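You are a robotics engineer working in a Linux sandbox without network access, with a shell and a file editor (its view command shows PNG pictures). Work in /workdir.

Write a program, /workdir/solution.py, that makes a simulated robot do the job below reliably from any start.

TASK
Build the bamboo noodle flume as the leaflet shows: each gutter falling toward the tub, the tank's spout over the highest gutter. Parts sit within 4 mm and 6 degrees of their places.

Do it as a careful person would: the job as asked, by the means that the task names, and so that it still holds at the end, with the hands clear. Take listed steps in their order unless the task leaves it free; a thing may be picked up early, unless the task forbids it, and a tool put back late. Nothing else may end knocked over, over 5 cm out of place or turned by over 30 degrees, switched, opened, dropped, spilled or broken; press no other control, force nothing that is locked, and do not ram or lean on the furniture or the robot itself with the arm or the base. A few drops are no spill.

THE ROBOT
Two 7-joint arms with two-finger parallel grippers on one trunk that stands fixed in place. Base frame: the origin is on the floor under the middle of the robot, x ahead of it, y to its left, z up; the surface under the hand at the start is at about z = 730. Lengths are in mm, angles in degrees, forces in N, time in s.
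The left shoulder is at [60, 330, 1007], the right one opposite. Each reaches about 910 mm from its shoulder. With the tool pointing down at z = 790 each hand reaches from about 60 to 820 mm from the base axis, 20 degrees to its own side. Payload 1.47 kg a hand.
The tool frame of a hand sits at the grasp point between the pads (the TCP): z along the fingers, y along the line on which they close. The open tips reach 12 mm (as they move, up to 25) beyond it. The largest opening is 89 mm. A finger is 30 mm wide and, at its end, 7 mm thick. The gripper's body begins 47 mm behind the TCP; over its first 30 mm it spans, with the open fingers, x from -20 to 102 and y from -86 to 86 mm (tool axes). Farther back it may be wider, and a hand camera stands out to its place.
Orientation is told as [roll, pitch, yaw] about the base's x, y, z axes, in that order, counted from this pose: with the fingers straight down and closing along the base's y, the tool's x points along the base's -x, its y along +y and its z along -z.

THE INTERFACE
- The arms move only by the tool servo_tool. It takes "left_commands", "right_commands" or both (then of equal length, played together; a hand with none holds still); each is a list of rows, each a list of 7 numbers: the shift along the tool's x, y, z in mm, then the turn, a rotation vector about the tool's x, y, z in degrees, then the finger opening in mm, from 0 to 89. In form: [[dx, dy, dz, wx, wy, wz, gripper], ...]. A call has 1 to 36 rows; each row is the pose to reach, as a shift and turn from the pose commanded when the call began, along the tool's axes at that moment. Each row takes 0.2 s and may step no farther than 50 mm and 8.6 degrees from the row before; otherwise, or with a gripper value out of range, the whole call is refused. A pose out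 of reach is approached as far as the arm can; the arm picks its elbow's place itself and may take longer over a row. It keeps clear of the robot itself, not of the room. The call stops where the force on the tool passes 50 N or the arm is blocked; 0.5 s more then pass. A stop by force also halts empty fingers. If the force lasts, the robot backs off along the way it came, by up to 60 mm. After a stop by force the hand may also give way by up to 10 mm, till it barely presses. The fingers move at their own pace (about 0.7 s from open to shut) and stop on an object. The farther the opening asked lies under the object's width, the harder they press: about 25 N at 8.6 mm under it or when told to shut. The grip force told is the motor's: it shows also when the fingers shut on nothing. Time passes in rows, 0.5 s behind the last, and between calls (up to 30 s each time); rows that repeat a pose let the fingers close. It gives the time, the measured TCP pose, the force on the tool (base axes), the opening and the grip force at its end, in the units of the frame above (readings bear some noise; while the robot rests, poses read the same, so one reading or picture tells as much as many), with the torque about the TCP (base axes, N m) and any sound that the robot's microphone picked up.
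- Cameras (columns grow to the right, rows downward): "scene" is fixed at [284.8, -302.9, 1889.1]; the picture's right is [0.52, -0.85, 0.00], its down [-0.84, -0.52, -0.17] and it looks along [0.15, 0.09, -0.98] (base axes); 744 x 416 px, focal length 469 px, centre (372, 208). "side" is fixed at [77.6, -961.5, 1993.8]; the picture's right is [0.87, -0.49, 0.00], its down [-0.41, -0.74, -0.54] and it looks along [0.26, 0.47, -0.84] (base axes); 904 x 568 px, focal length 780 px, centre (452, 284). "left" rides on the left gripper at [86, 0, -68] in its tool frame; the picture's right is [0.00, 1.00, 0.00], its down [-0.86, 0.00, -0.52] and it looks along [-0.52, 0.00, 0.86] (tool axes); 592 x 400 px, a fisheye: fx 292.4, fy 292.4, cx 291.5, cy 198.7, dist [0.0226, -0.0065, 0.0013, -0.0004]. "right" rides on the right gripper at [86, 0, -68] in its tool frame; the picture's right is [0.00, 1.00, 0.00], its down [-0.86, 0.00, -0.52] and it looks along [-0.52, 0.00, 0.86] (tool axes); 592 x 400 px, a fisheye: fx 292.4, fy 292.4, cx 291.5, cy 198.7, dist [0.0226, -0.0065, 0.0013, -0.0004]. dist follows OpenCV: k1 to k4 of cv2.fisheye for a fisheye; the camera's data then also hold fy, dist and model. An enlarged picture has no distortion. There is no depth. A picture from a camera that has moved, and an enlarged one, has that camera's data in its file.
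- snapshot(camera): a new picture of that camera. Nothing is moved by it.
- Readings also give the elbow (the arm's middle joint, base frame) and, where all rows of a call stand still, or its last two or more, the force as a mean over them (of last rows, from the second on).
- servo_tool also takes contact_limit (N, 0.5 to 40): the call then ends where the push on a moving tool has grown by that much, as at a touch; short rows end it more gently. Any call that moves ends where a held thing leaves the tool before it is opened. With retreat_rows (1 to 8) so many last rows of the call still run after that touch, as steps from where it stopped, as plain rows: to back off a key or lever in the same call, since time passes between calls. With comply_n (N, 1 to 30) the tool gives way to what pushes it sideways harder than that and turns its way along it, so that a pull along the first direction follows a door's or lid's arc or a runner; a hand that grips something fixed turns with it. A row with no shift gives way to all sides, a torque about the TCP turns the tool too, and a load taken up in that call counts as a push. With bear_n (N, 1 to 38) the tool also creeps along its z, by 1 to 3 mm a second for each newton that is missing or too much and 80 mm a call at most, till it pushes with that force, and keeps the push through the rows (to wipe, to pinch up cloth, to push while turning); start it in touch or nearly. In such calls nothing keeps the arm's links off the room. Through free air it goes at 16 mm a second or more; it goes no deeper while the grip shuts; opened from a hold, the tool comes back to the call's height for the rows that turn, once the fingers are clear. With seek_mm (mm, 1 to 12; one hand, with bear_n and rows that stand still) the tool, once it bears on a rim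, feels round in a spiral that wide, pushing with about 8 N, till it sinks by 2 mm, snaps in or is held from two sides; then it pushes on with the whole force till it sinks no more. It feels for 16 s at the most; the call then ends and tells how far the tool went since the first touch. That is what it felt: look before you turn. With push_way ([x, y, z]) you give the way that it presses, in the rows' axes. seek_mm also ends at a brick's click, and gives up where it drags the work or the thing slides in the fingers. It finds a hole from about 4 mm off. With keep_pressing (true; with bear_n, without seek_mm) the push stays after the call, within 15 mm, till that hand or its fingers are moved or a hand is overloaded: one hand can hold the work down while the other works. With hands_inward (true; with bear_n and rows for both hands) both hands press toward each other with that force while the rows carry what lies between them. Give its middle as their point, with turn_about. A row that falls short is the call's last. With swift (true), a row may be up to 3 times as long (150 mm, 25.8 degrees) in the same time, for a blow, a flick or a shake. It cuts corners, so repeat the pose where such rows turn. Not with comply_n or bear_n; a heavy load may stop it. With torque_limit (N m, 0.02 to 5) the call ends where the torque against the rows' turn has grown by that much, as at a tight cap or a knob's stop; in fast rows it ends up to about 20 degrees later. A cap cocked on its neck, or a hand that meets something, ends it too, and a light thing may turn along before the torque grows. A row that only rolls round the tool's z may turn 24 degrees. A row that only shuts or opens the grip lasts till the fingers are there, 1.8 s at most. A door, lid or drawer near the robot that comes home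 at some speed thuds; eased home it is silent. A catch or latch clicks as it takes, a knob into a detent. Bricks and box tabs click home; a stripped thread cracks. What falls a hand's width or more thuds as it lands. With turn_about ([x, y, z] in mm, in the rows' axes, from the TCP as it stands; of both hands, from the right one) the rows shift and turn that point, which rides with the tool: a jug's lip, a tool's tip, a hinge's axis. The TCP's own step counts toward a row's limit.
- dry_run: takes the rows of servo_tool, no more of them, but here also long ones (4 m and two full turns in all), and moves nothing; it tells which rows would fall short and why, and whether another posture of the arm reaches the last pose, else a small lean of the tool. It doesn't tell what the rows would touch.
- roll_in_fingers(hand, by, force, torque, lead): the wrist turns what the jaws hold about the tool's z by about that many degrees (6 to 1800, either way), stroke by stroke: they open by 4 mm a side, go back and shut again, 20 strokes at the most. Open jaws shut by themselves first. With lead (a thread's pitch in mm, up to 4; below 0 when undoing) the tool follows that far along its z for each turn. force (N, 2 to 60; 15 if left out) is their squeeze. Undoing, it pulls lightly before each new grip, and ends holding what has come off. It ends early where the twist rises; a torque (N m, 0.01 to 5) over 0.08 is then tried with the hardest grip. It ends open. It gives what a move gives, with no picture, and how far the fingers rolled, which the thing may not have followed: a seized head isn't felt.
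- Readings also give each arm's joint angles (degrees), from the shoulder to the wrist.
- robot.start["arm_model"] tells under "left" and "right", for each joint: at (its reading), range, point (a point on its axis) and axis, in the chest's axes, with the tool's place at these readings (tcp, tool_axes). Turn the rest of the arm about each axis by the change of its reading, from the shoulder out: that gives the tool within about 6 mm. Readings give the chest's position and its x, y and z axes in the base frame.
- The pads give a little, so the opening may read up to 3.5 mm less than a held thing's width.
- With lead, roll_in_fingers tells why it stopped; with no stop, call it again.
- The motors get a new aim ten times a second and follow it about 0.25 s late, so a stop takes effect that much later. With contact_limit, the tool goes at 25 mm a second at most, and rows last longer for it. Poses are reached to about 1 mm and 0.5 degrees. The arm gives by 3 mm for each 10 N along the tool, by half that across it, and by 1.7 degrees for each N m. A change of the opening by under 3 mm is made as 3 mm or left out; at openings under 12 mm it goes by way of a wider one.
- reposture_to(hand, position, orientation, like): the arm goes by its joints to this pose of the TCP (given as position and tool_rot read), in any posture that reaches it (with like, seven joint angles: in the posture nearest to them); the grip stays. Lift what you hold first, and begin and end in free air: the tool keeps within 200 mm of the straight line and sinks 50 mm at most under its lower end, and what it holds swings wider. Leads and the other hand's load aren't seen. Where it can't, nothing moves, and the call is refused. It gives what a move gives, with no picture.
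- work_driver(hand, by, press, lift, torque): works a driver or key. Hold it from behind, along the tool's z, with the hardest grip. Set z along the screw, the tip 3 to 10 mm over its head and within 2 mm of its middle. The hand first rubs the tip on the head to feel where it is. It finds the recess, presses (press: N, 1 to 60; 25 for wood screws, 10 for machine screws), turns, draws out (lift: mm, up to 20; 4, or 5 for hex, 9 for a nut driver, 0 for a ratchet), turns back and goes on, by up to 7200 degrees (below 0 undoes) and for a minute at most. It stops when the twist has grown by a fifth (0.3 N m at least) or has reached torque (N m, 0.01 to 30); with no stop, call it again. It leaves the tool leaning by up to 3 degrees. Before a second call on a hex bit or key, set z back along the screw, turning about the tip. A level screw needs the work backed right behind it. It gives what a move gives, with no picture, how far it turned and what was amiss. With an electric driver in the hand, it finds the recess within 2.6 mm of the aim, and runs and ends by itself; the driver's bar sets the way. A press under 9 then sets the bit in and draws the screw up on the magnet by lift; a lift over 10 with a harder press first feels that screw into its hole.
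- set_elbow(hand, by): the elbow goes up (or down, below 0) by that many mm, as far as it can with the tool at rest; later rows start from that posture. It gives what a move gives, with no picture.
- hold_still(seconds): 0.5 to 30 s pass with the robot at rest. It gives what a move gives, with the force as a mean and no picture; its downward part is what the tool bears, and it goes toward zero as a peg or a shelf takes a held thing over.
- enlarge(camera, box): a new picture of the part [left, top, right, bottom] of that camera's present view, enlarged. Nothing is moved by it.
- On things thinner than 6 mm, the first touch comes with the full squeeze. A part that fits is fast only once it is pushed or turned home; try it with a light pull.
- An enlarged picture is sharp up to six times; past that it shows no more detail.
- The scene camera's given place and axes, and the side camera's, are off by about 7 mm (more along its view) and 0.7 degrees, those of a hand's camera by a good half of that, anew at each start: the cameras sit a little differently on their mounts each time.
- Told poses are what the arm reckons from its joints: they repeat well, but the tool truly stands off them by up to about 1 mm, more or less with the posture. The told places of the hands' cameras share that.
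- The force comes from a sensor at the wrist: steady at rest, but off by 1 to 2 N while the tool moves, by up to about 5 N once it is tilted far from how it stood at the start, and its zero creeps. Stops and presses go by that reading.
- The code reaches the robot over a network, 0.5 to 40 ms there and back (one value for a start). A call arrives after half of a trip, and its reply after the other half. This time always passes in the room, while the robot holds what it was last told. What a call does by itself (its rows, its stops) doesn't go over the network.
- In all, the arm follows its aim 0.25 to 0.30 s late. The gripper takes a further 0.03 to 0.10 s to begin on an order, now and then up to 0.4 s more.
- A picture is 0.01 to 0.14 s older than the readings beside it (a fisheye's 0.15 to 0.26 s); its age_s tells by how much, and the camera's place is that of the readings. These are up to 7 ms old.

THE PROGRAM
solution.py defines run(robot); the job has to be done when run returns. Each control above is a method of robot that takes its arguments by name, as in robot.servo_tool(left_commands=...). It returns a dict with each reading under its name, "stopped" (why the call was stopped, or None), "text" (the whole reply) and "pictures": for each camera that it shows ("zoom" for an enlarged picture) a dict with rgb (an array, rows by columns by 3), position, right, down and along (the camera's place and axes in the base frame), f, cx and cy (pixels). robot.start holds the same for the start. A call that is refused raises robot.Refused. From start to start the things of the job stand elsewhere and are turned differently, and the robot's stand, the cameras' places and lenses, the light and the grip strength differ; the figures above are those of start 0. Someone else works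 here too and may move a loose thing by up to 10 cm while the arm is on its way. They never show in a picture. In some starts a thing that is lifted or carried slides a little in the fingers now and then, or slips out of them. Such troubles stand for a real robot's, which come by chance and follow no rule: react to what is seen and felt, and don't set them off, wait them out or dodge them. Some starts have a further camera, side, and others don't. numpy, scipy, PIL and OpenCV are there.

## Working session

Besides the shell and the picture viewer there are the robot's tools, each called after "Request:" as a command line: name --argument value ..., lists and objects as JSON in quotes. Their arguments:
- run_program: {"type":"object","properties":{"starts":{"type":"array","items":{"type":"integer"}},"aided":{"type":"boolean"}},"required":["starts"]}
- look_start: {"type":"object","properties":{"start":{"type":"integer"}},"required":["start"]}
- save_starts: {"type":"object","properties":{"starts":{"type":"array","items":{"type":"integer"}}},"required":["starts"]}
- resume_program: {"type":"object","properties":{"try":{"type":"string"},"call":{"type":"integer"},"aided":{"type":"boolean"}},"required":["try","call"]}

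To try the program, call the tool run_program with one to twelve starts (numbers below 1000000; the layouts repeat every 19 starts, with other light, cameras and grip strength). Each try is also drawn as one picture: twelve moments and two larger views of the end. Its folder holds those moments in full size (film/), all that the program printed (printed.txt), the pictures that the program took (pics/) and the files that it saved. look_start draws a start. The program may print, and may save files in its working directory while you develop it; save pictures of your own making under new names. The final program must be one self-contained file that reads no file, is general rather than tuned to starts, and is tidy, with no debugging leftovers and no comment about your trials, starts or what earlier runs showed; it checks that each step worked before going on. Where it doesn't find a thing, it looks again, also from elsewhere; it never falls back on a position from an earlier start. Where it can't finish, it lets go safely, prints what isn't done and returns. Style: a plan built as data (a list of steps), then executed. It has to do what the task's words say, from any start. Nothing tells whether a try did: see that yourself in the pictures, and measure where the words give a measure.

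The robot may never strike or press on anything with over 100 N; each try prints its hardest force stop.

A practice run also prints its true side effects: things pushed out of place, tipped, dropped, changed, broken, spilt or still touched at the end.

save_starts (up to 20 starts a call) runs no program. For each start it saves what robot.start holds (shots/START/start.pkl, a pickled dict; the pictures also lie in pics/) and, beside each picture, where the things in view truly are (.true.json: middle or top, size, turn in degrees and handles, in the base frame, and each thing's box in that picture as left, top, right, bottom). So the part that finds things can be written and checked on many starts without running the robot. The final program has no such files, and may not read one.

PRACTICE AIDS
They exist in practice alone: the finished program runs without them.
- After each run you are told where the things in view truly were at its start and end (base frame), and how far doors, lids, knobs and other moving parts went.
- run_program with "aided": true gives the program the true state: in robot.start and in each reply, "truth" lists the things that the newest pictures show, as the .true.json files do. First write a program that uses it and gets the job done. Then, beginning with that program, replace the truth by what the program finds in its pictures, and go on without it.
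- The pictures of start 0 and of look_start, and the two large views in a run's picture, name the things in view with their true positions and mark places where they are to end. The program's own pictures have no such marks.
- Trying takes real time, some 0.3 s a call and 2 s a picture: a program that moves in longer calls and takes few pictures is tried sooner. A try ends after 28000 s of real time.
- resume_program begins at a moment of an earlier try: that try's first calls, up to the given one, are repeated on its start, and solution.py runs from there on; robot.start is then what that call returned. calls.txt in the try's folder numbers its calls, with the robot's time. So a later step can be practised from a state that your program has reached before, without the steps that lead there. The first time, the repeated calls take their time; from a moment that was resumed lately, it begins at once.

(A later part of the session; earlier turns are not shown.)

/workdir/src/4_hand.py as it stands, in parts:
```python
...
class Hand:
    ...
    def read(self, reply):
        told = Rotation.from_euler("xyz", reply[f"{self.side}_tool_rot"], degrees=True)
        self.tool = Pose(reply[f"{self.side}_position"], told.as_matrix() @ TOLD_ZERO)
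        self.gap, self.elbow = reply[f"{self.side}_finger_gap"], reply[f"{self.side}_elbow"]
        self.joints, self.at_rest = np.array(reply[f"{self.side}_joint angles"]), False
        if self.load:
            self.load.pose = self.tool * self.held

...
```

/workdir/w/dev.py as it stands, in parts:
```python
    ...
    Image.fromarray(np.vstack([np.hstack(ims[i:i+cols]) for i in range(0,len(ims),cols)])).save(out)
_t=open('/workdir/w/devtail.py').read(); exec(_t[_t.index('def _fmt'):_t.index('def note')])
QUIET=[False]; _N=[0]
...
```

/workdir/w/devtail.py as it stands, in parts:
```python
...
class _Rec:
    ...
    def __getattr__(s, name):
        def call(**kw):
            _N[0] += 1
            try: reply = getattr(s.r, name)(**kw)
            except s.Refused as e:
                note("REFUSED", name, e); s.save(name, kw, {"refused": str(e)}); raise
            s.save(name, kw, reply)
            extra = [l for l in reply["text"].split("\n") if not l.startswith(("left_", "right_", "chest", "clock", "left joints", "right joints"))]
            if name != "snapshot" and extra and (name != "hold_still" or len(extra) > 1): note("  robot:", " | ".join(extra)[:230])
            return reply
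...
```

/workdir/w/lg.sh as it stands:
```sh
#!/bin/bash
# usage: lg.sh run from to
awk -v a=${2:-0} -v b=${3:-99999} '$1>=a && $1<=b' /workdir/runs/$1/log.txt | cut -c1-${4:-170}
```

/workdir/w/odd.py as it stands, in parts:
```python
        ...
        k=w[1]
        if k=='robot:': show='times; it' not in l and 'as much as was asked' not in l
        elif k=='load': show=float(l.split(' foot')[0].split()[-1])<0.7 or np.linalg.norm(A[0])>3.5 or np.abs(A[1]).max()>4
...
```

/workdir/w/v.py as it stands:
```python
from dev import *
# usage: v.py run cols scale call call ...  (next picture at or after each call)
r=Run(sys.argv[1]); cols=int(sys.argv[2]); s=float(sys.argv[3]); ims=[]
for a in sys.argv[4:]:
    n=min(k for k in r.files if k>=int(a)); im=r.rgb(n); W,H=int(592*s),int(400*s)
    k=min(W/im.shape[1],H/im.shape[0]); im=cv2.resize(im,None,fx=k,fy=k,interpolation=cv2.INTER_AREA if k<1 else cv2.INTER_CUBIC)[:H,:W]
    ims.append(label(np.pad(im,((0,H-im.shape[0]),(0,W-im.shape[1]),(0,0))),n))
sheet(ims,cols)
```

```bash
cd /workdir; for s in 29 30 32 33 35 36 37; do n=$(grep -m1 "TROUBLE tank" runs/015_start$s/log.txt | awk '{print $1}'); echo "== $s $n"; m=$(grep "verify lid" runs/015_start$s/log.txt | sed -n 2p | awk '{print $1}'); w/lg.sh 015_start$s $m $((m+32)) 130 | grep -v "times; it\|elbow\|board\|guess" | head -8; done
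```

```text
== 29 733
 668 verify lid 0.89 [-0.5 -0.7 -0.1] [-0.1 -0.1 -0.0]
 673 verify tank 0.54 [-1.1 -0.6 9.7] [-3.9 -1.2 -4.9]
 677 verify tank 0.55 [-3.5 -0.6 9.8] [-0.8 0.1 -1.5]
 681 verify tank 0.60 [-1.4 -0.2 10.0] [-2.3 2.4 4.1]
== 30 736
 667 verify lid 0.83 [-0.3 -0.0 -0.6] [-0.2 -0.0 -0.0]
 672 verify tank 0.60 [-0.5 1.2 9.7] [-2.3 2.9 2.2]
 676 verify tank 0.52 [-0.2 0.0 9.6] [-4.0 -1.8 5.3]
 680 verify tank 0.65 [0.6 -0.1 9.6] [0.2 3.4 0.1]
 686 scrutiny <tank [558.8 75.5 892.2] y-89.0 t1> 0.43
 686 scrutiny <tank [558.6 75.5 892.3] y-88.8 t1> 0.42
== 32 1004
 939 verify lid 0.98 [0.1 1.2 -0.2] [-0.1 -0.1 0.0]
 943 verify tank 0.58 [-2.4 -1.0 9.9] [0.8 2.2 -0.1]
 948 verify tank 0.67 [1.0 0.2 9.7] [0.2 2.8 0.3]
 953 verify tank 0.56 [-2.4 -1.4 10.4] [0.2 2.3 -0.4]
== 33 833
 754 verify lid 0.90 [0.2 0.0 -0.5] [-0.1 -0.1 -0.0]
 759 verify tank 0.62 [0.0 1.8 10.5] [-2.3 1.9 2.4]
 763 verify tank 0.53 [-2.5 1.5 10.2] [-1.4 2.0 1.5]
 767 verify tank 0.65 [1.3 1.0 10.7] [-0.4 2.2 0.5]
 773 scrutiny <tank [611.5 183.7 892.6] y-87.2 t3> 0.47
 773 scrutiny <tank [611.4 183.7 892.6] y-87.1 t3> 0.46
== 35 811
 727 verify lid 0.92 [0.2 0.7 -0.1] [-0.1 0.0 -0.0]
 732 verify tank 0.64 [-0.6 1.6 9.5] [-2.5 2.5 1.0]
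 736 verify tank 0.53 [-2.8 1.1 9.6] [-2.5 2.6 0.9]
 740 verify tank 0.65 [0.5 0.4 9.5] [-1.0 2.8 -0.6]
 746 scrutiny <tank [608.6 125.1 892.4] y-88.9 t2> 0.49
 746 scrutiny <tank [608.6 125.1 892.4] y-88.8 t3> 0.50
== 36 786
 716 verify lid 0.91 [-0.6 -0.1 -0.2] [-0.2 -0.2 -0.0]
 721 verify tank 0.55 [-3.4 0.3 10.3] [-3.1 2.0 3.0]
 725 verify tank 0.50 [-0.3 0.3 9.1] [0.2 -4.3 3.6]
 729 verify tank 0.60 [-0.7 0.9 9.7] [-2.1 2.1 2.8]
 735 scrutiny <tank [547.7 34.2 892.7] y-85.3 t1> 0.49
 735 scrutiny <tank [547.3 34.1 892.6] y-85.2 t2> 0.50
== 37 778
 711 verify lid 0.93 [0.1 0.3 -0.7] [0.2 0.1 0.0]
 716 verify tank 0.64 [-0.5 1.4 9.4] [-2.6 2.8 1.6]
 720 verify tank 0.54 [-0.4 0.4 9.1] [-3.8 -2.3 4.1]
 724 verify tank 0.65 [0.4 0.2 9.5] [-0.4 3.3 -0.2]
 730 scrutiny <tank [555.5 136.6 891.7] y-86.5 t3> 0.48
 730 scrutiny <tank [553.1 136.2 891.6] y-84.5 t4> 0.47
```

```bash
cd /workdir; w/lg.sh 015_start29 733 1010 140 | grep -v "times; it\|elbow\| board \|guess\| gap \| load " | head -50; grep -h "passed\|blocked\| N" runs/015_start{29,36}/log.txt | cut -c1-200
```

```text
 733 TROUBLE tank the tank isn't in its place
 737 verify highest gutter 0.98 [0.7 -0.0 0.2] [-0.2 -0.2 -0.1]
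 741 verify middle gutter 0.96 [3.4 -6.6 -9.2] [-8.9 -0.3 0.8]
 745 verify middle gutter 1.00 [-0.7 0.0 0.1] [-0.1 -0.1 0.2]
 749 verify lowest gutter 0.98 [-1.2 1.4 2.9] [1.7 -0.1 -0.4]
 753 verify lowest gutter 1.00 [-0.5 0.3 0.2] [-0.2 -0.2 -0.2]
 758 verify post 7 0.00 [0.0 0.0 -0.0] [0.0 0.0 0.0]
 762 verify post 7 0.00 [0.0 0.0 -0.0] [0.0 0.0 0.0]
 766 verify post 7 0.00 [0.0 0.0 -0.0] [0.0 0.0 0.0]
 778 found <tank post [550.1 -61.2 936.9] y-165.2 t175>
 787   robot: right hand out of reach, approached as far as the arm can: row 1
 787 UNFOLD right [-175.0 50.0 139.0 128.0 -36.0 85.0 33.0]
 793 scrutiny <tank post [541.5 -63.5 785.0] y-165.3 t6> 0.35
 793 scrutiny <tank post [545.7 -60.8 771.4] y-165.3 t6> 0.45
 835 TROUBLE post 7 the tank post isn't in its place
 840 verify basket 1.00 [1.2 -0.8 1.1] [-0.0 -0.2 0.0]
 845 verify tub 0.88 [-1.2 -4.8 -1.7] [-4.6 0.9 0.0]
 849 verify tub 1.00 [3.9 -4.6 -2.8] [-5.4 -4.3 0.0]
 855 verify tub 0.97 [-1.3 -0.6 0.9] [-1.2 4.5 -0.0]
 861 scrutiny <tub [554.3 -549.4 744.1] y-89.4 t5> 0.85
 861 scrutiny <tub [554.2 -549.2 744.1] y-89.4 t5> 0.85
 861 TROUBLE tub the tub isn't in its place
 867 confirm <lid [548.9 -35.5 958.3] y-89.4 t0> 0.95 [-0.6 1.2 -0.7]
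 867 plan tub right 3.21 False (549,-35,997 h31 l-0 r0) (447,100,769 h48 l-0 r0) lid
 871 confirm <lid [548.7 -35.9 959.3] y-89.4 t0> 0.93 [-0.2 -0.5 1.0]
 878   robot: stops so far: 1, the hardest at 60 N | stopped in row 5 (right hand): the force on the tool passed its limit at 60 N (the read
 878 ASIDE the right hand met something on its way
 879   robot: heard: thud | stops so far: 1, the hardest at 60 N
 880   robot: stops so far: 1, the hardest at 60 N
 881   robot: stops so far: 1, the hardest at 60 N
 882   robot: stops so far: 1, the hardest at 60 N
 885   robot: stops so far: 1, the hardest at 60 N
 886   robot: stops so far: 1, the hardest at 60 N | stopped in row 6 (right hand): the force on the tool changed by as much as was asked; t
 886 lowered lid -0.26 [0.5 -0.1] (0, 0)
 889   robot: stops so far: 1, the hardest at 60 N
 890   robot: stops so far: 1, the hardest at 60 N
 890 TROUBLE tub the right hand met something on its way
 891   robot: stops so far: 1, the hardest at 60 N
 892   robot: stops so far: 1, the hardest at 60 N
 893   robot: stops so far: 1, the hardest at 60 N
 894   robot: stops so far: 1, the hardest at 60 N
 895   robot: stops so far: 1, the hardest at 60 N
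 896   robot: stops so far: 1, the hardest at 60 N
 899 verify highest gutter 0.26 [-2.5 -0.5 14.0] [-1.7 0.2 -2.2]
 900   robot: stops so far: 1, the hardest at 60 N
 903 verify highest gutter 0.32 [0.7 -3.4 -4.6] [0.2 0.1 1.9]
 904   robot: stops so far: 1, the hardest at 60 N
 907 verify highest gutter 0.24 [-0.4 -1.2 -3.5] [-3.4 3.9 1.1]
 908   robot: stops so far: 1, the hardest at 60 N
 911   robot: stops so far: 1, the hardest at 60 N
 878   robot: stops so far: 1, the hardest at 60 N | stopped in row 5 (right hand): the force on the tool passed its limit at 60 N (the readings are from after the stop); the commanded pose is now the
 879   robot: heard: thud | stops so far: 1, the hardest at 60 N
 880   robot: stops so far: 1, the hardest at 60 N
 881   robot: stops so far: 1, the hardest at 60 N
 882   robot: stops so far: 1, the hardest at 60 N
 885   robot: stops so far: 1, the hardest at 60 N
 886   robot: stops so far: 1, the hardest at 60 N | stopped in row 6 (right hand): the force on the tool changed by as much as was asked; the commanded pose now lies on the row's line, as far along a
 889   robot: stops so far: 1, the hardest at 60 N
 890   robot: stops so far: 1, the hardest at 60 N
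 891   robot: stops so far: 1, the hardest at 60 N
 892   robot: stops so far: 1, the hardest at 60 N
 893   robot: stops so far: 1, the hardest at 60 N
 894   robot: stops so far: 1, the hardest at 60 N
 895   robot: stops so far: 1, the hardest at 60 N
 896   robot: stops so far: 1, the hardest at 60 N
 900   robot: stops so far: 1, the hardest at 60 N
 904   robot: stops so far: 1, the hardest at 60 N
 908   robot: stops so far: 1, the hardest at 60 N
 911   robot: stops so far: 1, the hardest at 60 N
 914   robot: stops so far: 1, the hardest at 60 N
 917   robot: stops so far: 1, the hardest at 60 N
 918   robot: stops so far: 1, the hardest at 60 N
 921   robot: stops so far: 1, the hardest at 60 N
 922   robot: stops so far: 1, the hardest at 60 N
 923   robot: stops so far: 1, the hardest at 60 N
 924   robot: stops so far: 1, the hardest at 60 N
 927   robot: stops so far: 1, the hardest at 60 N
 928   robot: stops so far: 1, the hardest at 60 N
 929   robot: stops so far: 1, the hardest at 60 N
 930   robot: stops so far: 1, the hardest at 60 N
 933   robot: stops so far: 1, the hardest at 60 N
 934   robot: stops so far: 1, the hardest at 60 N
 935   robot: stops so far: 1, the hardest at 60 N
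 936   robot: stops so far: 1, the hardest at 60 N
 939   robot: stops so far: 1, the hardest at 60 N
 940   robot: stops so far: 1, the hardest at 60 N
 941   robot: stops so far: 1, the hardest at 60 N
 942   robot: stops so far: 1, the hardest at 60 N
 945   robot: stops so far: 1, the hardest at 60 N
 946   robot: stops so far: 1, the hardest at 60 N
 947   robot: stops so far: 1, the hardest at 60 N
 950   robot: stops so far: 1, the hardest at 60 N
 951   robot: stops so far: 1, the hardest at 60 N
 952   robot: stops so far: 1, the hardest at 60 N
 955   robot: stops so far: 1, the hardest at 60 N
 958   robot: stops so far: 1, the hardest at 60 N
 959   robot: stops so far: 1, the hardest at 60 N
 962   robot: stops so far: 1, the hardest at 60 N
 965   robot: stops so far: 1, the hardest at 60 N
 966   robot: stops so far: 1, the hardest at 60 N
 969   robot: stops so far: 1, the hardest at 60 N
 970   robot: stops so far: 1, the hardest at 60 N
 971   robot: stops so far: 1, the hardest at 60 N
 972   robot: stops so far: 1, the hardest at 60 N
 975   robot: stops so far: 1, the hardest at 60 N
 976   robot: stops so far: 1, the hardest at 60 N
 977   robot: stops so far: 1, the hardest at 60 N
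 980   robot: stops so far: 1, the hardest at 60 N
 983   robot: stops so far: 1, the hardest at 60 N
 984   robot: stops so far: 1, the hardest at 60 N
 988   robot: stops so far: 1, the hardest at 60 N
 992   robot: stops so far: 1, the hardest at 60 N
 996   robot: stops so far: 1, the hardest at 60 N
 999   robot: stops so far: 1, the hardest at 60 N
1002   robot: stops so far: 1, the hardest at 60 N
1005   robot: stops so far: 1, the hardest at 60 N
1006   robot: stops so far: 1, the hardest at 60 N
1009   robot: stops so far: 1, the hardest at 60 N
1010   robot: stops so far: 1, the hardest at 60 N
1011   robot: stops so far: 1, the hardest at 60 N
1012   robot: stops so far: 1, the hardest at 60 N
1015   robot: stops so far: 1, the hardest at 60 N
1016   robot: stops so far: 1, the hardest at 60 N
1017   robot: stops so far: 1, the hardest at 60 N
1020   robot: stops so far: 1, the hardest at 60 N
1023   robot: stops so far: 1, the hardest at 60 N
1024   robot: stops so far: 1, the hardest at 60 N
1025   robot: stops so far: 1, the hardest at 60 N
1026   robot: stops so far: 1, the hardest at 60 N
1027   robot: stops so far: 1, the hardest at 60 N
1031   robot: stops so far: 1, the hardest at 60 N
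1032   robot: stops so far: 1, the hardest at 60 N
1036   robot: stops so far: 1, the hardest at 60 N
1037   robot: stops so far: 1, the hardest at 60 N
1038   robot: stops so far: 1, the hardest at 60 N
1039   robot: stops so far: 1, the hardest at 60 N
1042   robot: stops so far: 1, the hardest at 60 N
1043   robot: stops so far: 1, the hardest at 60 N
1044   robot: stops so far: 1, the hardest at 60 N
1047   robot: stops so far: 1, the hardest at 60 N
1048   robot: stops so far: 1, the hardest at 60 N
1049   robot: stops so far: 1, the hardest at 60 N
1050   robot: stops so far: 1, the hardest at 60 N
1051   robot: stops so far: 1, the hardest at 60 N | stopped in row 6 (left hand): the force on the tool changed by as much as was asked; the commanded pose now lies on the row's line, as far along as
1054   robot: stops so far: 1, the hardest at 60 N
1055   robot: stops so far: 1, the hardest at 60 N
1056   robot: stops so far: 1, the hardest at 60 N
1057   robot: stops so far: 1, the hardest at 60 N
1058   robot: stops so far: 1, the hardest at 60 N
1059   robot: stops so far: 1, the hardest at 60 N
1060   robot: stops so far: 1, the hardest at 60 N
1064   robot: stops so far: 1, the hardest at 60 N
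1065   robot: stops so far: 1, the hardest at 60 N
1069   robot: stops so far: 1, the hardest at 60 N
1070   robot: stops so far: 1, the hardest at 60 N
1071   robot: stops so far: 1, the hardest at 60 N
1075   robot: stops so far: 1, the hardest at 60 N
1076   robot: stops so far: 1, the hardest at 60 N
1077   robot: stops so far: 1, the hardest at 60 N
1078   robot: stops so far: 1, the hardest at 60 N
1079   robot: stops so far: 1, the hardest at 60 N
1080   robot: stops so far: 1, the hardest at 60 N
1081   robot: stops so far: 1, the hardest at 60 N
1084   robot: stops so far: 1, the hardest at 60 N
1085   robot: stops so far: 1, the hardest at 60 N
1086   robot: stops so far: 1, the hardest at 60 N
1087   robot: stops so far: 1, the hardest at 60 N
1090   robot: stops so far: 1, the hardest at 60 N
1091   robot: stops so far: 1, the hardest at 60 N | stopped in row 6 (right hand): the force on the tool changed by as much as was asked; the commanded pose now lies on the row's line, as far along a
1094   robot: stops so far: 1, the hardest at 60 N
1095   robot: stops so far: 1, the hardest at 60 N
1096   robot: stops so far: 1, the hardest at 60 N
1097   robot: stops so far: 1, the hardest at 60 N
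1098   robot: stops so far: 1, the hardest at 60 N
1099   robot: stops so far: 1, the hardest at 60 N
1100   robot: stops so far: 1, the hardest at 60 N
1104   robot: stops so far: 1, the hardest at 60 N
1108   robot: stops so far: 1, the hardest at 60 N
1109   robot: stops so far: 1, the hardest at 60 N
1113   robot: stops so far: 1, the hardest at 60 N
1114   robot: stops so far: 1, the hardest at 60 N
1115   robot: stops so far: 1, the hardest at 60 N
1116   robot: stops so far: 1, the hardest at 60 N
1120   robot: stops so far: 1, the hardest at 60 N
1121   robot: stops so far: 1, the hardest at 60 N
1122   robot: stops so far: 1, the hardest at 60 N
1123   robot: stops so far: 1, the hardest at 60 N
1124   robot: stops so far: 1, the hardest at 60 N
1127   robot: stops so far: 1, the hardest at 60 N
1128   robot: stops so far: 1, the hardest at 60 N
1129   robot: stops so far: 1, the hardest at 60 N
1132   robot: stops so far: 1, the hardest at 60 N
1133   robot: stops so far: 1, the hardest at 60 N
1134   robot: stops so far: 1, the hardest at 60 N
1135   robot: stops so far: 1, the hardest at 60 N | stopped in row 7 (right hand): the force on the tool changed by as much as was asked; the commanded pose now lies on the row's line, as far along a
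1138   robot: stops so far: 1, the hardest at 60 N
1139   robot: stops so far: 1, the hardest at 60 N
1140   robot: stops so far: 1, the hardest at 60 N
1141   robot: stops so far: 1, the hardest at 60 N
1142   robot: stops so far: 1, the hardest at 60 N
1143   robot: stops so far: 1, the hardest at 60 N
1147   robot: stops so far: 1, the hardest at 60 N
1151   robot: stops so far: 1, the hardest at 60 N
1152   robot: stops so far: 1, the hardest at 60 N
1153   robot: stops so far: 1, the hardest at 60 N
1157   robot: stops so far: 1, the hardest at 60 N
1158   robot: stops so far: 1, the hardest at 60 N
1159   robot: stops so far: 1, the hardest at 60 N
1163   robot: stops so far: 1, the hardest at 60 N
1164   robot: stops so far: 1, the hardest at 60 N
1165   robot: stops so far: 1, the hardest at 60 N
1166   robot: stops so far: 1, the hardest at 60 N
1170   robot: stops so far: 1, the hardest at 60 N
1171   robot: stops so far: 1, the hardest at 60 N
1172   robot: stops so far: 1, the hardest at 60 N
1173   robot: stops so far: 1, the hardest at 60 N
1176   robot: stops so far: 1, the hardest at 60 N
1177   robot: stops so far: 1, the hardest at 60 N
1178   robot: stops so far: 1, the hardest at 60 N
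1179   robot: stops so far: 1, the hardest at 60 N
1182   robot: stops so far: 1, the hardest at 60 N
1183   robot: stops so far: 1, the hardest at 60 N | stopped in row 7 (right hand): the force on the tool changed by as much as was asked; the commanded pose now lies on the row's line, as far along a
1186   robot: stops so far: 1, the hardest at 60 N
1187   robot: stops so far: 1, the hardest at 60 N
1188   robot: stops so far: 1, the hardest at 60 N
1189   robot: stops so far: 1, the hardest at 60 N
1190   robot: stops so far: 1, the hardest at 60 N
1194   robot: stops so far: 1, the hardest at 60 N
1195   robot: stops so far: 1, the hardest at 60 N
1196   robot: stops so far: 1, the hardest at 60 N
1200   robot: stops so far: 1, the hardest at 60 N
1201   robot: stops so far: 1, the hardest at 60 N
1202   robot: stops so far: 1, the hardest at 60 N
1203   robot: stops so far: 1, the hardest at 60 N
1207   robot: stops so far: 1, the hardest at 60 N
1208   robot: stops so far: 1, the hardest at 60 N
1209   robot: stops so far: 1, the hardest at 60 N
1210   robot: stops so far: 1, the hardest at 60 N
1211   robot: stops so far: 1, the hardest at 60 N
1212   robot: stops so far: 1, the hardest at 60 N
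1215   robot: stops so far: 1, the hardest at 60 N
1216   robot: stops so far: 1, the hardest at 60 N
1217   robot: stops so far: 1, the hardest at 60 N
1221   robot: stops so far: 1, the hardest at 60 N
1222   robot: stops so far: 1, the hardest at 60 N | stopped in row 10 (right hand): the force on the tool changed by as much as was asked; the commanded pose now lies on the row's line, as far along 
1225   robot: stops so far: 1, the hardest at 60 N
1226   robot: stops so far: 1, the hardest at 60 N
1230   robot: stops so far: 1, the hardest at 60 N
1231   robot: stops so far: 1, the hardest at 60 N
1232   robot: stops so far: 1, the hardest at 60 N
1233   robot: stops so far: 1, the hardest at 60 N
1234   robot: stops so far: 1, the hardest at 60 N
1238   robot: stops so far: 1, the hardest at 60 N
1239   robot: stops so far: 1, the hardest at 60 N
1240   robot: stops so far: 1, the hardest at 60 N
1241   robot: stops so far: 1, the hardest at 60 N
1245   robot: stops so far: 1, the hardest at 60 N
1246   robot: stops so far: 1, the hardest at 60 N
1247   robot: stops so far: 1, the hardest at 60 N
1248   robot: stops so far: 1, the hardest at 60 N
1249   robot: stops so far: 1, the hardest at 60 N
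1250   robot: stops so far: 1, the hardest at 60 N
1253   robot: stops so far: 1, the hardest at 60 N
1254   robot: stops so far: 1, the hardest at 60 N
1255   robot: stops so far: 1, the hardest at 60 N
< truncated lines 266-710 >
...: 1, the hardest at 54 N
1312   robot: stops so far: 1, the hardest at 54 N
1313   robot: stops so far: 1, the hardest at 54 N | stopped in row 6 (left hand): the force on the tool changed by as much as was asked; the commanded pose now lies on the row's line, as far along as
1316   robot: stops so far: 1, the hardest at 54 N
1317   robot: stops so far: 1, the hardest at 54 N
1318   robot: stops so far: 1, the hardest at 54 N
1319   robot: stops so far: 1, the hardest at 54 N
1320   robot: stops so far: 1, the hardest at 54 N
1321   robot: stops so far: 1, the hardest at 54 N
1322   robot: stops so far: 1, the hardest at 54 N
1323   robot: stops so far: 1, the hardest at 54 N
1324   robot: stops so far: 1, the hardest at 54 N
1325   robot: stops so far: 1, the hardest at 54 N
1329   robot: stops so far: 1, the hardest at 54 N
1330   robot: stops so far: 1, the hardest at 54 N
1331   robot: stops so far: 1, the hardest at 54 N
1335   robot: stops so far: 1, the hardest at 54 N
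1336   robot: stops so far: 1, the hardest at 54 N
1337   robot: stops so far: 1, the hardest at 54 N
1338   robot: stops so far: 1, the hardest at 54 N
1341   robot: stops so far: 1, the hardest at 54 N
1342   robot: stops so far: 1, the hardest at 54 N
1346   robot: stops so far: 1, the hardest at 54 N
1347   robot: stops so far: 1, the hardest at 54 N | stopped in row 12 (left hand): the force on the tool changed by as much as was asked; the commanded pose now lies on the row's line, as far along a
1350   robot: stops so far: 1, the hardest at 54 N
1351   robot: stops so far: 1, the hardest at 54 N
1355   robot: stops so far: 1, the hardest at 54 N
1356   robot: stops so far: 1, the hardest at 54 N
1357   robot: stops so far: 1, the hardest at 54 N
1358   robot: stops so far: 1, the hardest at 54 N
1362   robot: stops so far: 1, the hardest at 54 N
1366   robot: stops so far: 1, the hardest at 54 N
1367   robot: stops so far: 1, the hardest at 54 N
1368   robot: stops so far: 1, the hardest at 54 N
1369   robot: stops so far: 1, the hardest at 54 N
1372   robot: stops so far: 1, the hardest at 54 N
1373   robot: stops so far: 1, the hardest at 54 N
1377   robot: stops so far: 1, the hardest at 54 N
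1378   robot: stops so far: 1, the hardest at 54 N | stopped in row 10 (left hand): the force on the tool changed by as much as was asked; the commanded pose now lies on the row's line, as far along a
1381   robot: stops so far: 1, the hardest at 54 N
1382   robot: stops so far: 1, the hardest at 54 N
1386   robot: stops so far: 1, the hardest at 54 N
1387   robot: stops so far: 1, the hardest at 54 N
1388   robot: stops so far: 1, the hardest at 54 N
1389   robot: stops so far: 1, the hardest at 54 N
1390   robot: stops so far: 1, the hardest at 54 N
1391   robot: stops so far: 1, the hardest at 54 N
1395   robot: stops so far: 1, the hardest at 54 N
1396   robot: stops so far: 1, the hardest at 54 N
1397   robot: stops so far: 1, the hardest at 54 N
1401   robot: stops so far: 1, the hardest at 54 N
1402   robot: stops so far: 1, the hardest at 54 N
1406   robot: stops so far: 1, the hardest at 54 N
1407   robot: stops so far: 1, the hardest at 54 N
1411   robot: stops so far: 1, the hardest at 54 N
1415   robot: stops so far: 1, the hardest at 54 N
1419   robot: stops so far: 1, the hardest at 54 N
1422   robot: stops so far: 1, the hardest at 54 N
1425   robot: stops so far: 1, the hardest at 54 N
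1428   robot: stops so far: 1, the hardest at 54 N
1431   robot: stops so far: 1, the hardest at 54 N
1432   robot: stops so far: 1, the hardest at 54 N
1435   robot: stops so far: 1, the hardest at 54 N
1438   robot: stops so far: 1, the hardest at 54 N
1441   robot: stops so far: 1, the hardest at 54 N
1442   robot: stops so far: 1, the hardest at 54 N
1443   robot: stops so far: 1, the hardest at 54 N
1446   robot: stops so far: 1, the hardest at 54 N
1447   robot: stops so far: 1, the hardest at 54 N
1450   robot: stops so far: 1, the hardest at 54 N
1453   robot: stops so far: 1, the hardest at 54 N
1456   robot: stops so far: 1, the hardest at 54 N
1457   robot: stops so far: 1, the hardest at 54 N
1458   robot: stops so far: 1, the hardest at 54 N
1461   robot: stops so far: 1, the hardest at 54 N
1464   robot: stops so far: 1, the hardest at 54 N
1467   robot: stops so far: 1, the hardest at 54 N
1470   robot: stops so far: 1, the hardest at 54 N
1473   robot: stops so far: 1, the hardest at 54 N
1476   robot: stops so far: 1, the hardest at 54 N
1480   robot: stops so far: 1, the hardest at 54 N
1484   robot: stops so far: 1, the hardest at 54 N
1488   robot: stops so far: 1, the hardest at 54 N
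1492   robot: stops so far: 1, the hardest at 54 N
1496   robot: stops so far: 1, the hardest at 54 N
1497   robot: stops so far: 1, the hardest at 54 N
1501   robot: stops so far: 1, the hardest at 54 N
1505   robot: stops so far: 1, the hardest at 54 N
1506   robot: stops so far: 1, the hardest at 54 N
1510   robot: stops so far: 1, the hardest at 54 N
1511   robot: stops so far: 1, the hardest at 54 N
1512   robot: right hand out of reach, approached as far as the arm can: row 1 | stops so far: 1, the hardest at 54 N
1513   robot: stops so far: 1, the hardest at 54 N
1514   robot: stops so far: 1, the hardest at 54 N
1515   robot: stops so far: 1, the hardest at 54 N
1516   robot: stops so far: 1, the hardest at 54 N
1519   robot: stops so far: 1, the hardest at 54 N
1520   robot: stops so far: 1, the hardest at 54 N
1521   robot: stops so far: 1, the hardest at 54 N
1524   robot: stops so far: 1, the hardest at 54 N
1525   robot: stops so far: 1, the hardest at 54 N
1528   robot: stops so far: 1, the hardest at 54 N
1529   robot: stops so far: 1, the hardest at 54 N
1532   robot: stops so far: 1, the hardest at 54 N
1533   robot: stops so far: 1, the hardest at 54 N
1534   robot: right hand out of reach, approached as far as the arm can: row 1 | stops so far: 1, the hardest at 54 N
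1535   robot: stops so far: 1, the hardest at 54 N
1536   robot: stops so far: 1, the hardest at 54 N
1537   robot: stops so far: 1, the hardest at 54 N
1538   robot: stops so far: 1, the hardest at 54 N
1541   robot: stops so far: 1, the hardest at 54 N
1544   robot: stops so far: 1, the hardest at 54 N
1547   robot: stops so far: 1, the hardest at 54 N
1548   robot: stops so far: 1, the hardest at 54 N
1549   robot: stops so far: 1, the hardest at 54 N
1550   robot: stops so far: 1, the hardest at 54 N
1553   robot: stops so far: 1, the hardest at 54 N
1556   robot: stops so far: 1, the hardest at 54 N
1559   robot: stops so far: 1, the hardest at 54 N
1562   robot: stops so far: 1, the hardest at 54 N
1563   robot: stops so far: 1, the hardest at 54 N
1564   robot: stops so far: 1, the hardest at 54 N
1567   robot: stops so far: 1, the hardest at 54 N
1570   robot: stops so far: 1, the hardest at 54 N
1573   robot: stops so far: 1, the hardest at 54 N
1576   robot: stops so far: 1, the hardest at 54 N
1579   robot: stops so far: 1, the hardest at 54 N
1580   robot: stops so far: 1, the hardest at 54 N
1583   robot: stops so far: 1, the hardest at 54 N
1584   robot: stops so far: 1, the hardest at 54 N
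1588   robot: stops so far: 1, the hardest at 54 N
1589   robot: stops so far: 1, the hardest at 54 N
1593   robot: stops so far: 1, the hardest at 54 N
1597   robot: stops so far: 1, the hardest at 54 N
1598   robot: stops so far: 1, the hardest at 54 N
1599   robot: stops so far: 1, the hardest at 54 N
1603   robot: stops so far: 1, the hardest at 54 N
1607   robot: stops so far: 1, the hardest at 54 N
1608   robot: stops so far: 1, the hardest at 54 N
1609   robot: stops so far: 1, the hardest at 54 N
1610   robot: stops so far: 1, the hardest at 54 N
1611   robot: stops so far: 1, the hardest at 54 N
1614   robot: stops so far: 2, the hardest at 54 N | stopped in row 6 (right hand): the force on the tool passed its limit at 50 N (the readings are from after the stop); the commanded pose is now the
1615   robot: stops so far: 2, the hardest at 54 N
1616   robot: stops so far: 2, the hardest at 54 N
1619   robot: stops so far: 2, the hardest at 54 N
1622   robot: stops so far: 2, the hardest at 54 N
1623   robot: stops so far: 2, the hardest at 54 N
1624   robot: stops so far: 2, the hardest at 54 N
1625   robot: stops so far: 2, the hardest at 54 N | stopped in row 6 (right hand): the force on the tool changed by as much as was asked; the commanded pose now lies on the row's line, as far along a
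1628   robot: stops so far: 2, the hardest at 54 N
1629   robot: stops so far: 2, the hardest at 54 N
1630   robot: stops so far: 2, the hardest at 54 N
1631   robot: stops so far: 2, the hardest at 54 N
1632   robot: stops so far: 2, the hardest at 54 N
1633   robot: stops so far: 2, the hardest at 54 N
1634   robot: stops so far: 2, the hardest at 54 N
1638   robot: stops so far: 2, the hardest at 54 N
1639   robot: stops so far: 2, the hardest at 54 N
1640   robot: stops so far: 2, the hardest at 54 N
1643   robot: stops so far: 2, the hardest at 54 N
1644   robot: stops so far: 2, the hardest at 54 N
1647   robot: stops so far: 2, the hardest at 54 N
1650   robot: stops so far: 2, the hardest at 54 N
1653   robot: stops so far: 2, the hardest at 54 N
1654   robot: stops so far: 2, the hardest at 54 N
1655   robot: stops so far: 2, the hardest at 54 N
1658   robot: stops so far: 2, the hardest at 54 N
1661   robot: stops so far: 2, the hardest at 54 N
1664   robot: stops so far: 2, the hardest at 54 N
1667   robot: stops so far: 2, the hardest at 54 N
1668   robot: stops so far: 2, the hardest at 54 N
1671   robot: stops so far: 2, the hardest at 54 N
1674   robot: stops so far: 2, the hardest at 54 N
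1675   robot: stops so far: 2, the hardest at 54 N
1676   robot: stops so far: 2, the hardest at 54 N
1677   robot: stops so far: 2, the hardest at 54 N
1680   robot: stops so far: 2, the hardest at 54 N
1681   robot: stops so far: 2, the hardest at 54 N
1684   robot: stops so far: 2, the hardest at 54 N
1687   robot: stops so far: 2, the hardest at 54 N
1690   robot: stops so far: 2, the hardest at 54 N
1691   robot: stops so far: 2, the hardest at 54 N
1692   robot: stops so far: 2, the hardest at 54 N
1695   robot: stops so far: 2, the hardest at 54 N
1698   robot: stops so far: 2, the hardest at 54 N
1701   robot: stops so far: 2, the hardest at 54 N
1704   robot: stops so far: 2, the hardest at 54 N
1707   robot: stops so far: 2, the hardest at 54 N
1710   robot: stops so far: 2, the hardest at 54 N
1711   robot: stops so far: 2, the hardest at 54 N
1712   robot: stops so far: 2, the hardest at 54 N
1713   robot: stops so far: 2, the hardest at 54 N
1716   robot: stops so far: 2, the hardest at 54 N
1719   robot: stops so far: 2, the hardest at 54 N
1720   robot: stops so far: 2, the hardest at 54 N
1723   robot: stops so far: 2, the hardest at 54 N
1724   robot: stops so far: 2, the hardest at 54 N
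1725   robot: stops so far: 2, the hardest at 54 N
1726   robot: stops so far: 2, the hardest at 54 N
1729   robot: stops so far: 2, the hardest at 54 N
1730   robot: stops so far: 2, the hardest at 54 N
1731   robot: stops so far: 2, the hardest at 54 N
1732   robot: stops so far: 2, the hardest at 54 N
1733   robot: stops so far: 2, the hardest at 54 N
1734   robot: stops so far: 2, the hardest at 54 N
1738   robot: stops so far: 2, the hardest at 54 N
1739   robot: stops so far: 2, the hardest at 54 N
1740   robot: stops so far: 2, the hardest at 54 N
1744   robot: stops so far: 2, the hardest at 54 N
1745   robot: stops so far: 2, the hardest at 54 N
1746   robot: stops so far: 2, the hardest at 54 N
1747   robot: stops so far: 2, the hardest at 54 N
1750   robot: stops so far: 2, the hardest at 54 N
1751   robot: stops so far: 2, the hardest at 54 N
1752   robot: stops so far: 2, the hardest at 54 N
1755   robot: stops so far: 2, the hardest at 54 N
1756   robot: stops so far: 2, the hardest at 54 N | stopped in row 6 (right hand): the force on the tool changed by as much as was asked; the commanded pose now lies on the row's line, as far along a
1759   robot: stops so far: 2, the hardest at 54 N
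1760   robot: stops so far: 2, the hardest at 54 N
1761   robot: stops so far: 2, the hardest at 54 N
1762   robot: stops so far: 2, the hardest at 54 N
1763   robot: stops so far: 2, the hardest at 54 N
1767   robot: stops so far: 2, the hardest at 54 N
1768   robot: stops so far: 2, the hardest at 54 N
1769   robot: stops so far: 2, the hardest at 54 N
1770   robot: stops so far: 2, the hardest at 54 N
1771   robot: stops so far: 2, the hardest at 54 N
1772   robot: stops so far: 2, the hardest at 54 N
1776   robot: stops so far: 2, the hardest at 54 N
1777   robot: stops so far: 2, the hardest at 54 N
1778   robot: stops so far: 2, the hardest at 54 N
1779   robot: stops so far: 2, the hardest at 54 N
1780   robot: stops so far: 2, the hardest at 54 N
1781   robot: stops so far: 2, the hardest at 54 N
1782   robot: stops so far: 2, the hardest at 54 N
1783   robot: stops so far: 2, the hardest at 54 N
1784   robot: stops so far: 2, the hardest at 54 N
1785   robot: stops so far: 2, the hardest at 54 N
1786   robot: stops so far: 2, the hardest at 54 N
1787   robot: stops so far: 2, the hardest at 54 N
1788   robot: stops so far: 2, the hardest at 54 N
1789   robot: stops so far: 2, the hardest at 54 N
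1793   robot: stops so far: 2, the hardest at 54 N
1794   robot: stops so far: 2, the hardest at 54 N
1795   robot: stops so far: 2, the hardest at 54 N
1796   robot: stops so far: 2, the hardest at 54 N
1797   robot: stops so far: 2, the hardest at 54 N
1798   robot: stops so far: 2, the hardest at 54 N
1799   robot: stops so far: 2, the hardest at 54 N
1800   robot: stops so far: 2, the hardest at 54 N
1801   robot: stops so far: 2, the hardest at 54 N
1802   robot: stops so far: 2, the hardest at 54 N
1803   robot: stops so far: 2, the hardest at 54 N
1804   robot: stops so far: 2, the hardest at 54 N
1805   robot: stops so far: 2, the hardest at 54 N
1806   robot: stops so far: 2, the hardest at 54 N
1810   robot: stops so far: 2, the hardest at 54 N
1811   robot: stops so far: 2, the hardest at 54 N
1812   robot: stops so far: 2, the hardest at 54 N
1816   robot: stops so far: 2, the hardest at 54 N
1817   robot: stops so far: 2, the hardest at 54 N
1821   robot: stops so far: 2, the hardest at 54 N
1825   robot: stops so far: 2, the hardest at 54 N
1829   robot: stops so far: 2, the hardest at 54 N
1833   robot: stops so far: 2, the hardest at 54 N
1837   robot: stops so far: 2, the hardest at 54 N
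1838   robot: stops so far: 2, the hardest at 54 N
1842   robot: stops so far: 2, the hardest at 54 N
1843   robot: stops so far: 2, the hardest at 54 N
1847   robot: stops so far: 2, the hardest at 54 N
1851   robot: stops so far: 2, the hardest at 54 N
1852   robot: stops so far: 2, the hardest at 54 N
1853   robot: stops so far: 2, the hardest at 54 N
```

```bash
cd /workdir; cat > w/odd2.sh <<'E'
#!/bin/bash
# odd lines up to a call number
python3 /workdir/w/odd.py $1 "guess${3:+|$3}" | awk -v b=$2 '/^==/ || $1<=b'
E
chmod +x w/odd2.sh; w/odd2.sh 015_start29 665;  w/odd2.sh 015_start30 665; w/odd2.sh 015_start32 935; w/odd2.sh 015_start33 750; w/odd2.sh 015_start35 725; w/odd2.sh 015_start36 712; w/odd2.sh 015_start37 708
```

```text
== 015_start29
 417 board 0.00 [0.0 0.0 0.0]
 490 board 0.00 [0.0 -0.0 0.0]
== 015_start30
 391 board 0.00 [0.0 -0.0 0.0]
 524 board 0.00 [0.0 0.0 -0.0]
 641 load cup 0.90 foot [-3.4 -0.0 -0.8] rot [-0.1 -4.3 0.0] 55.20
== 015_start32
 126 SLIP <basket [565.9 -630.2 799.9] y0.2 t0> (537,-671,856 h-36 l-0 r19)
 127   robot: stopped in row 1 (right hand): the held thing left the tool; the commanded pose is now the measured one
 138 found <basket [527.0 -672.8 730.0] y0.0 t0>
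 145 scrutiny <basket [527.0 -673.3 731.0] y0.0 t0> 1.00
 145 TROUBLE basket the basket slipped out of the fingers
 252 board 0.99 [-0.7 -3.2 0.2]
 281   robot: stopped in row 15 (right hand): the held thing left the tool; the commanded pose is now the measured one
 281 SLIP <long post [714.6 -116.3 801.5] y77.7 t0> (713,-116,913 h18 l10 r-0)
 293 found <long post [693.0 -155.6 750.0] y0.0 t0>
 299 scrutiny <long post [692.9 -155.5 750.9] y0.0 t0> 0.98
 299 TROUBLE post 5 the long post slipped out of the fingers
 334   robot: stopped in row 3 (right hand): the held thing left the tool; the commanded pose is now the measured one
 334 SLIP <long post [714.0 -113.0 800.0] y6.1 t0> (713,-112,911 h18 l10 r-0)
 345 found <long post [706.3 -131.2 751.1] y-15.0 t0>
 351 scrutiny <long post [706.2 -131.0 750.8] y-15.0 t0> 0.97
 351 TROUBLE post 5 the long post slipped out of the fingers
 525   robot: heard: thud | stopped in row 3 (right hand): the held thing left the tool; the commanded pose is now the measured one
 525 SLIP <short post [688.8 130.6 837.9] y-0.1 t0> (685,131,887 h12 l30 r-0)
 541 found <short post [694.4 138.5 742.8] y122.6 t91>
 548 scrutiny <short post [694.2 138.7 743.8] y120.6 t90> 0.99
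 548 TROUBLE post 1 the short post slipped out of the fingers
 562 board 0.97 [1.0 2.9 -0.0]
 563 plan post 1 left 40.84 False (728,159,760 h31 l15 r0) (552,84,761 h31 l15 r0) short post
 591 plan post 1 left 15.70 False (560,89,762 h31 l-38 r0) (577,73,778 h-132 l52 r0) short post
 762 board 0.00 [0.0 0.0 -0.0]
 865 load cup 0.97 foot [3.2 2.0 1.3] rot [1.9 0.6 0.6] 9.20
 910 board 1.00 [-1.1 -3.0 0.1]
 917 load cup 0.00 foot [0.0 0.0 0.0] rot [0.0 -0.0 -0.0] 55.10
== 015_start33
 437 board 0.00 [0.0 0.0 0.0]
 462 confirm <gutter [356.0 -75.1 731.0] y80.5 t0> 0.07 [-6.5 1.3 0.4]
 473 found <gutter [356.2 -25.9 730.0] y-97.2 t0>
 480 scrutiny <gutter [356.3 -26.3 730.2] y-97.1 t0> 1.00
 480 TROUBLE middle gutter the gutter wasn't where it had been
 507 board 0.00 [0.0 -0.0 0.0]
 545 load gutter 0.96 foot [-0.2 3.3 1.0] rot [4.6 0.6 1.6] 43.20
 591 board 0.00 [-0.0 -0.0 0.0]
 604   robot: left hand out of reach, approached as far as the arm can: row 1
 604 elbow left 110.41 65.41 [-158.0 63.0 135.0 126.0 -48.0 97.0 44.0] [-172.0 52.0 137.0 127.0 -38.0 86.0 36.0] [0.0 0.0 -0.1]
 604 UNFOLD left [-172.0 52.0 137.0 127.0 -38.0 86.0 36.0]
 667 board 0.00 [0.0 -0.0 -0.0]
 703 board 0.00 [0.0 0.0 -0.0]
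 707 lowered cup 7.59 [1.2 0.3] (0, 0)
 713 board 0.00 [0.0 0.0 -0.0]
 718 lowered cup 6.60 [0.6 -0.2] (0, 0)
 724 board 0.00 [0.0 0.0 -0.0]
 728 load cup 0.59 foot [16.6 -1.1 9.0] rot [0.4 23.5 0.2] 54.10
== 015_start35
 412 load gutter 0.99 foot [-0.0 2.1 0.4] rot [4.2 -0.1 -0.0] 43.20
 418 board 0.00 [0.0 0.0 -0.0]
 565 absent <lid [426.0 219.4 729.5] y0.0 t0> 0.00
 576 found <lid [368.9 283.4 730.0] y0.0 t0>
 583 scrutiny <lid [368.7 283.2 730.3] y-0.0 t1> 0.98
 583 scrutiny <lid [368.7 283.2 730.3] y0.0 t1> 0.97
 583 TROUBLE lid the lid wasn't where it had been
 646 board 0.00 [0.0 -0.0 -0.0]
== 015_start36
 409 absent <gutter [332.8 2.8 730.0] y94.0 t0> 0.01
 420 found <gutter [294.2 21.6 730.0] y91.5 t0>
 427 scrutiny <gutter [294.4 21.8 731.0] y91.5 t0> 0.98
 427 TROUBLE lowest gutter the gutter wasn't where it had been
 489 board 0.00 [0.0 0.0 -0.0]
 643 load cup 0.97 foot [2.9 1.8 0.8] rot [1.0 -0.3 0.7] 9.60
== 015_start37
 441 confirm <gutter [308.7 -423.4 735.4] y-84.3 t0> 0.44 [6.3 0.5 5.1]
 452 found <gutter [316.8 -495.9 730.0] y-84.5 t0>
 459 scrutiny <gutter [316.3 -496.2 729.8] y-84.5 t0> 0.96
 459 TROUBLE middle gutter the gutter wasn't where it had been
 688 board 0.00 [-0.0 -0.0 0.0]
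 701 board 0.92 [-0.8 2.1 -2.3]
```

```bash
cd /workdir; python3 - <<'E'
s=open('w/devtail.py').read()
s=s.replace('"right joints"))]','"right joints", "stops so far"))]')
open('w/devtail.py','w').write(s)
s=open('w/lg.sh').read()
s=s.replace("| cut","| grep -v 'stops so far: [0-9]*, the hardest at [0-9]* N$\\|times; it\\|as much as was' | head -${5:-70} | cut")
open('w/lg.sh','w').write(s)
s=open('w/odd.py').read()
s=s.replace("'as much as was asked' not in l","'as much as was asked' not in l and not l.rstrip().endswith(' N')")
open('w/odd.py','w').write(s)
E
w/lg.sh 015_start33 680 750 130 | grep -v elbow; cd w; python3 v.py 015_start33 3 0.7 701 703 709 713 724 728
```

```text
 685 confirm <cup [432.8 -388.2 729.9] y0.0 t0> 1.00 [0.8 0.1 -0.1]
 685 plan second cup right 1.98 True (433,-389,780 h72 l10 r0) (543,-141,793 h-7 l10 r0) cup
 691 confirm <cup [432.4 -388.5 730.2] y0.0 t0> 1.00 [-0.4 -0.4 0.3]
 694 gap 54.10 [-0.4 0.4 0.3]
 697 load cup 1.00 foot [0.4 0.2 0.1] rot [0.1 -0.0 0.0] 54.10
 702 load cup 0.98 foot [0.8 -1.1 0.2] rot [-0.0 0.1 -0.0] 54.10
 703 board 0.00 [0.0 0.0 -0.0]
 707 lowered cup 7.59 [1.2 0.3] (0, 0)
 709 load cup 0.91 foot [-0.7 -0.2 -0.3] rot [0.2 -0.2 -0.0] 54.10
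 712 load cup 0.89 foot [-0.1 -0.1 -0.0] rot [-0.7 -0.6 -0.0] 54.10
 713 board 0.00 [0.0 0.0 -0.0]
 718 lowered cup 6.60 [0.6 -0.2] (0, 0)
 720 load cup 0.93 foot [0.6 0.4 0.5] rot [0.2 0.2 -0.0] 54.10
 723 load cup 0.93 foot [0.2 -0.1 0.2] rot [0.4 0.3 -0.0] 54.10
 724 board 0.00 [0.0 0.0 -0.0]
 726 lowered cup 0.63 [1.2 -0.9] [1.6 0.0]
 728 load cup 0.59 foot [16.6 -1.1 9.0] rot [0.4 23.5 0.2] 54.10
 732 board 1.00 [-0.4 -2.8 0.1]
 733 verify second cup 0.99 [-2.1 1.3 0.4] [0.1 -0.2 0.0]
 738 board 1.00 [-0.1 0.3 0.0]
 739 verify second cup 1.00 [-1.7 1.2 0.1] [0.2 -0.1 0.0]
 744 board 1.00 [0.2 -0.3 0.7]
 745 verify first cup 1.00 [-0.7 -0.4 -0.1] [-0.0 -0.0 0.0]
```

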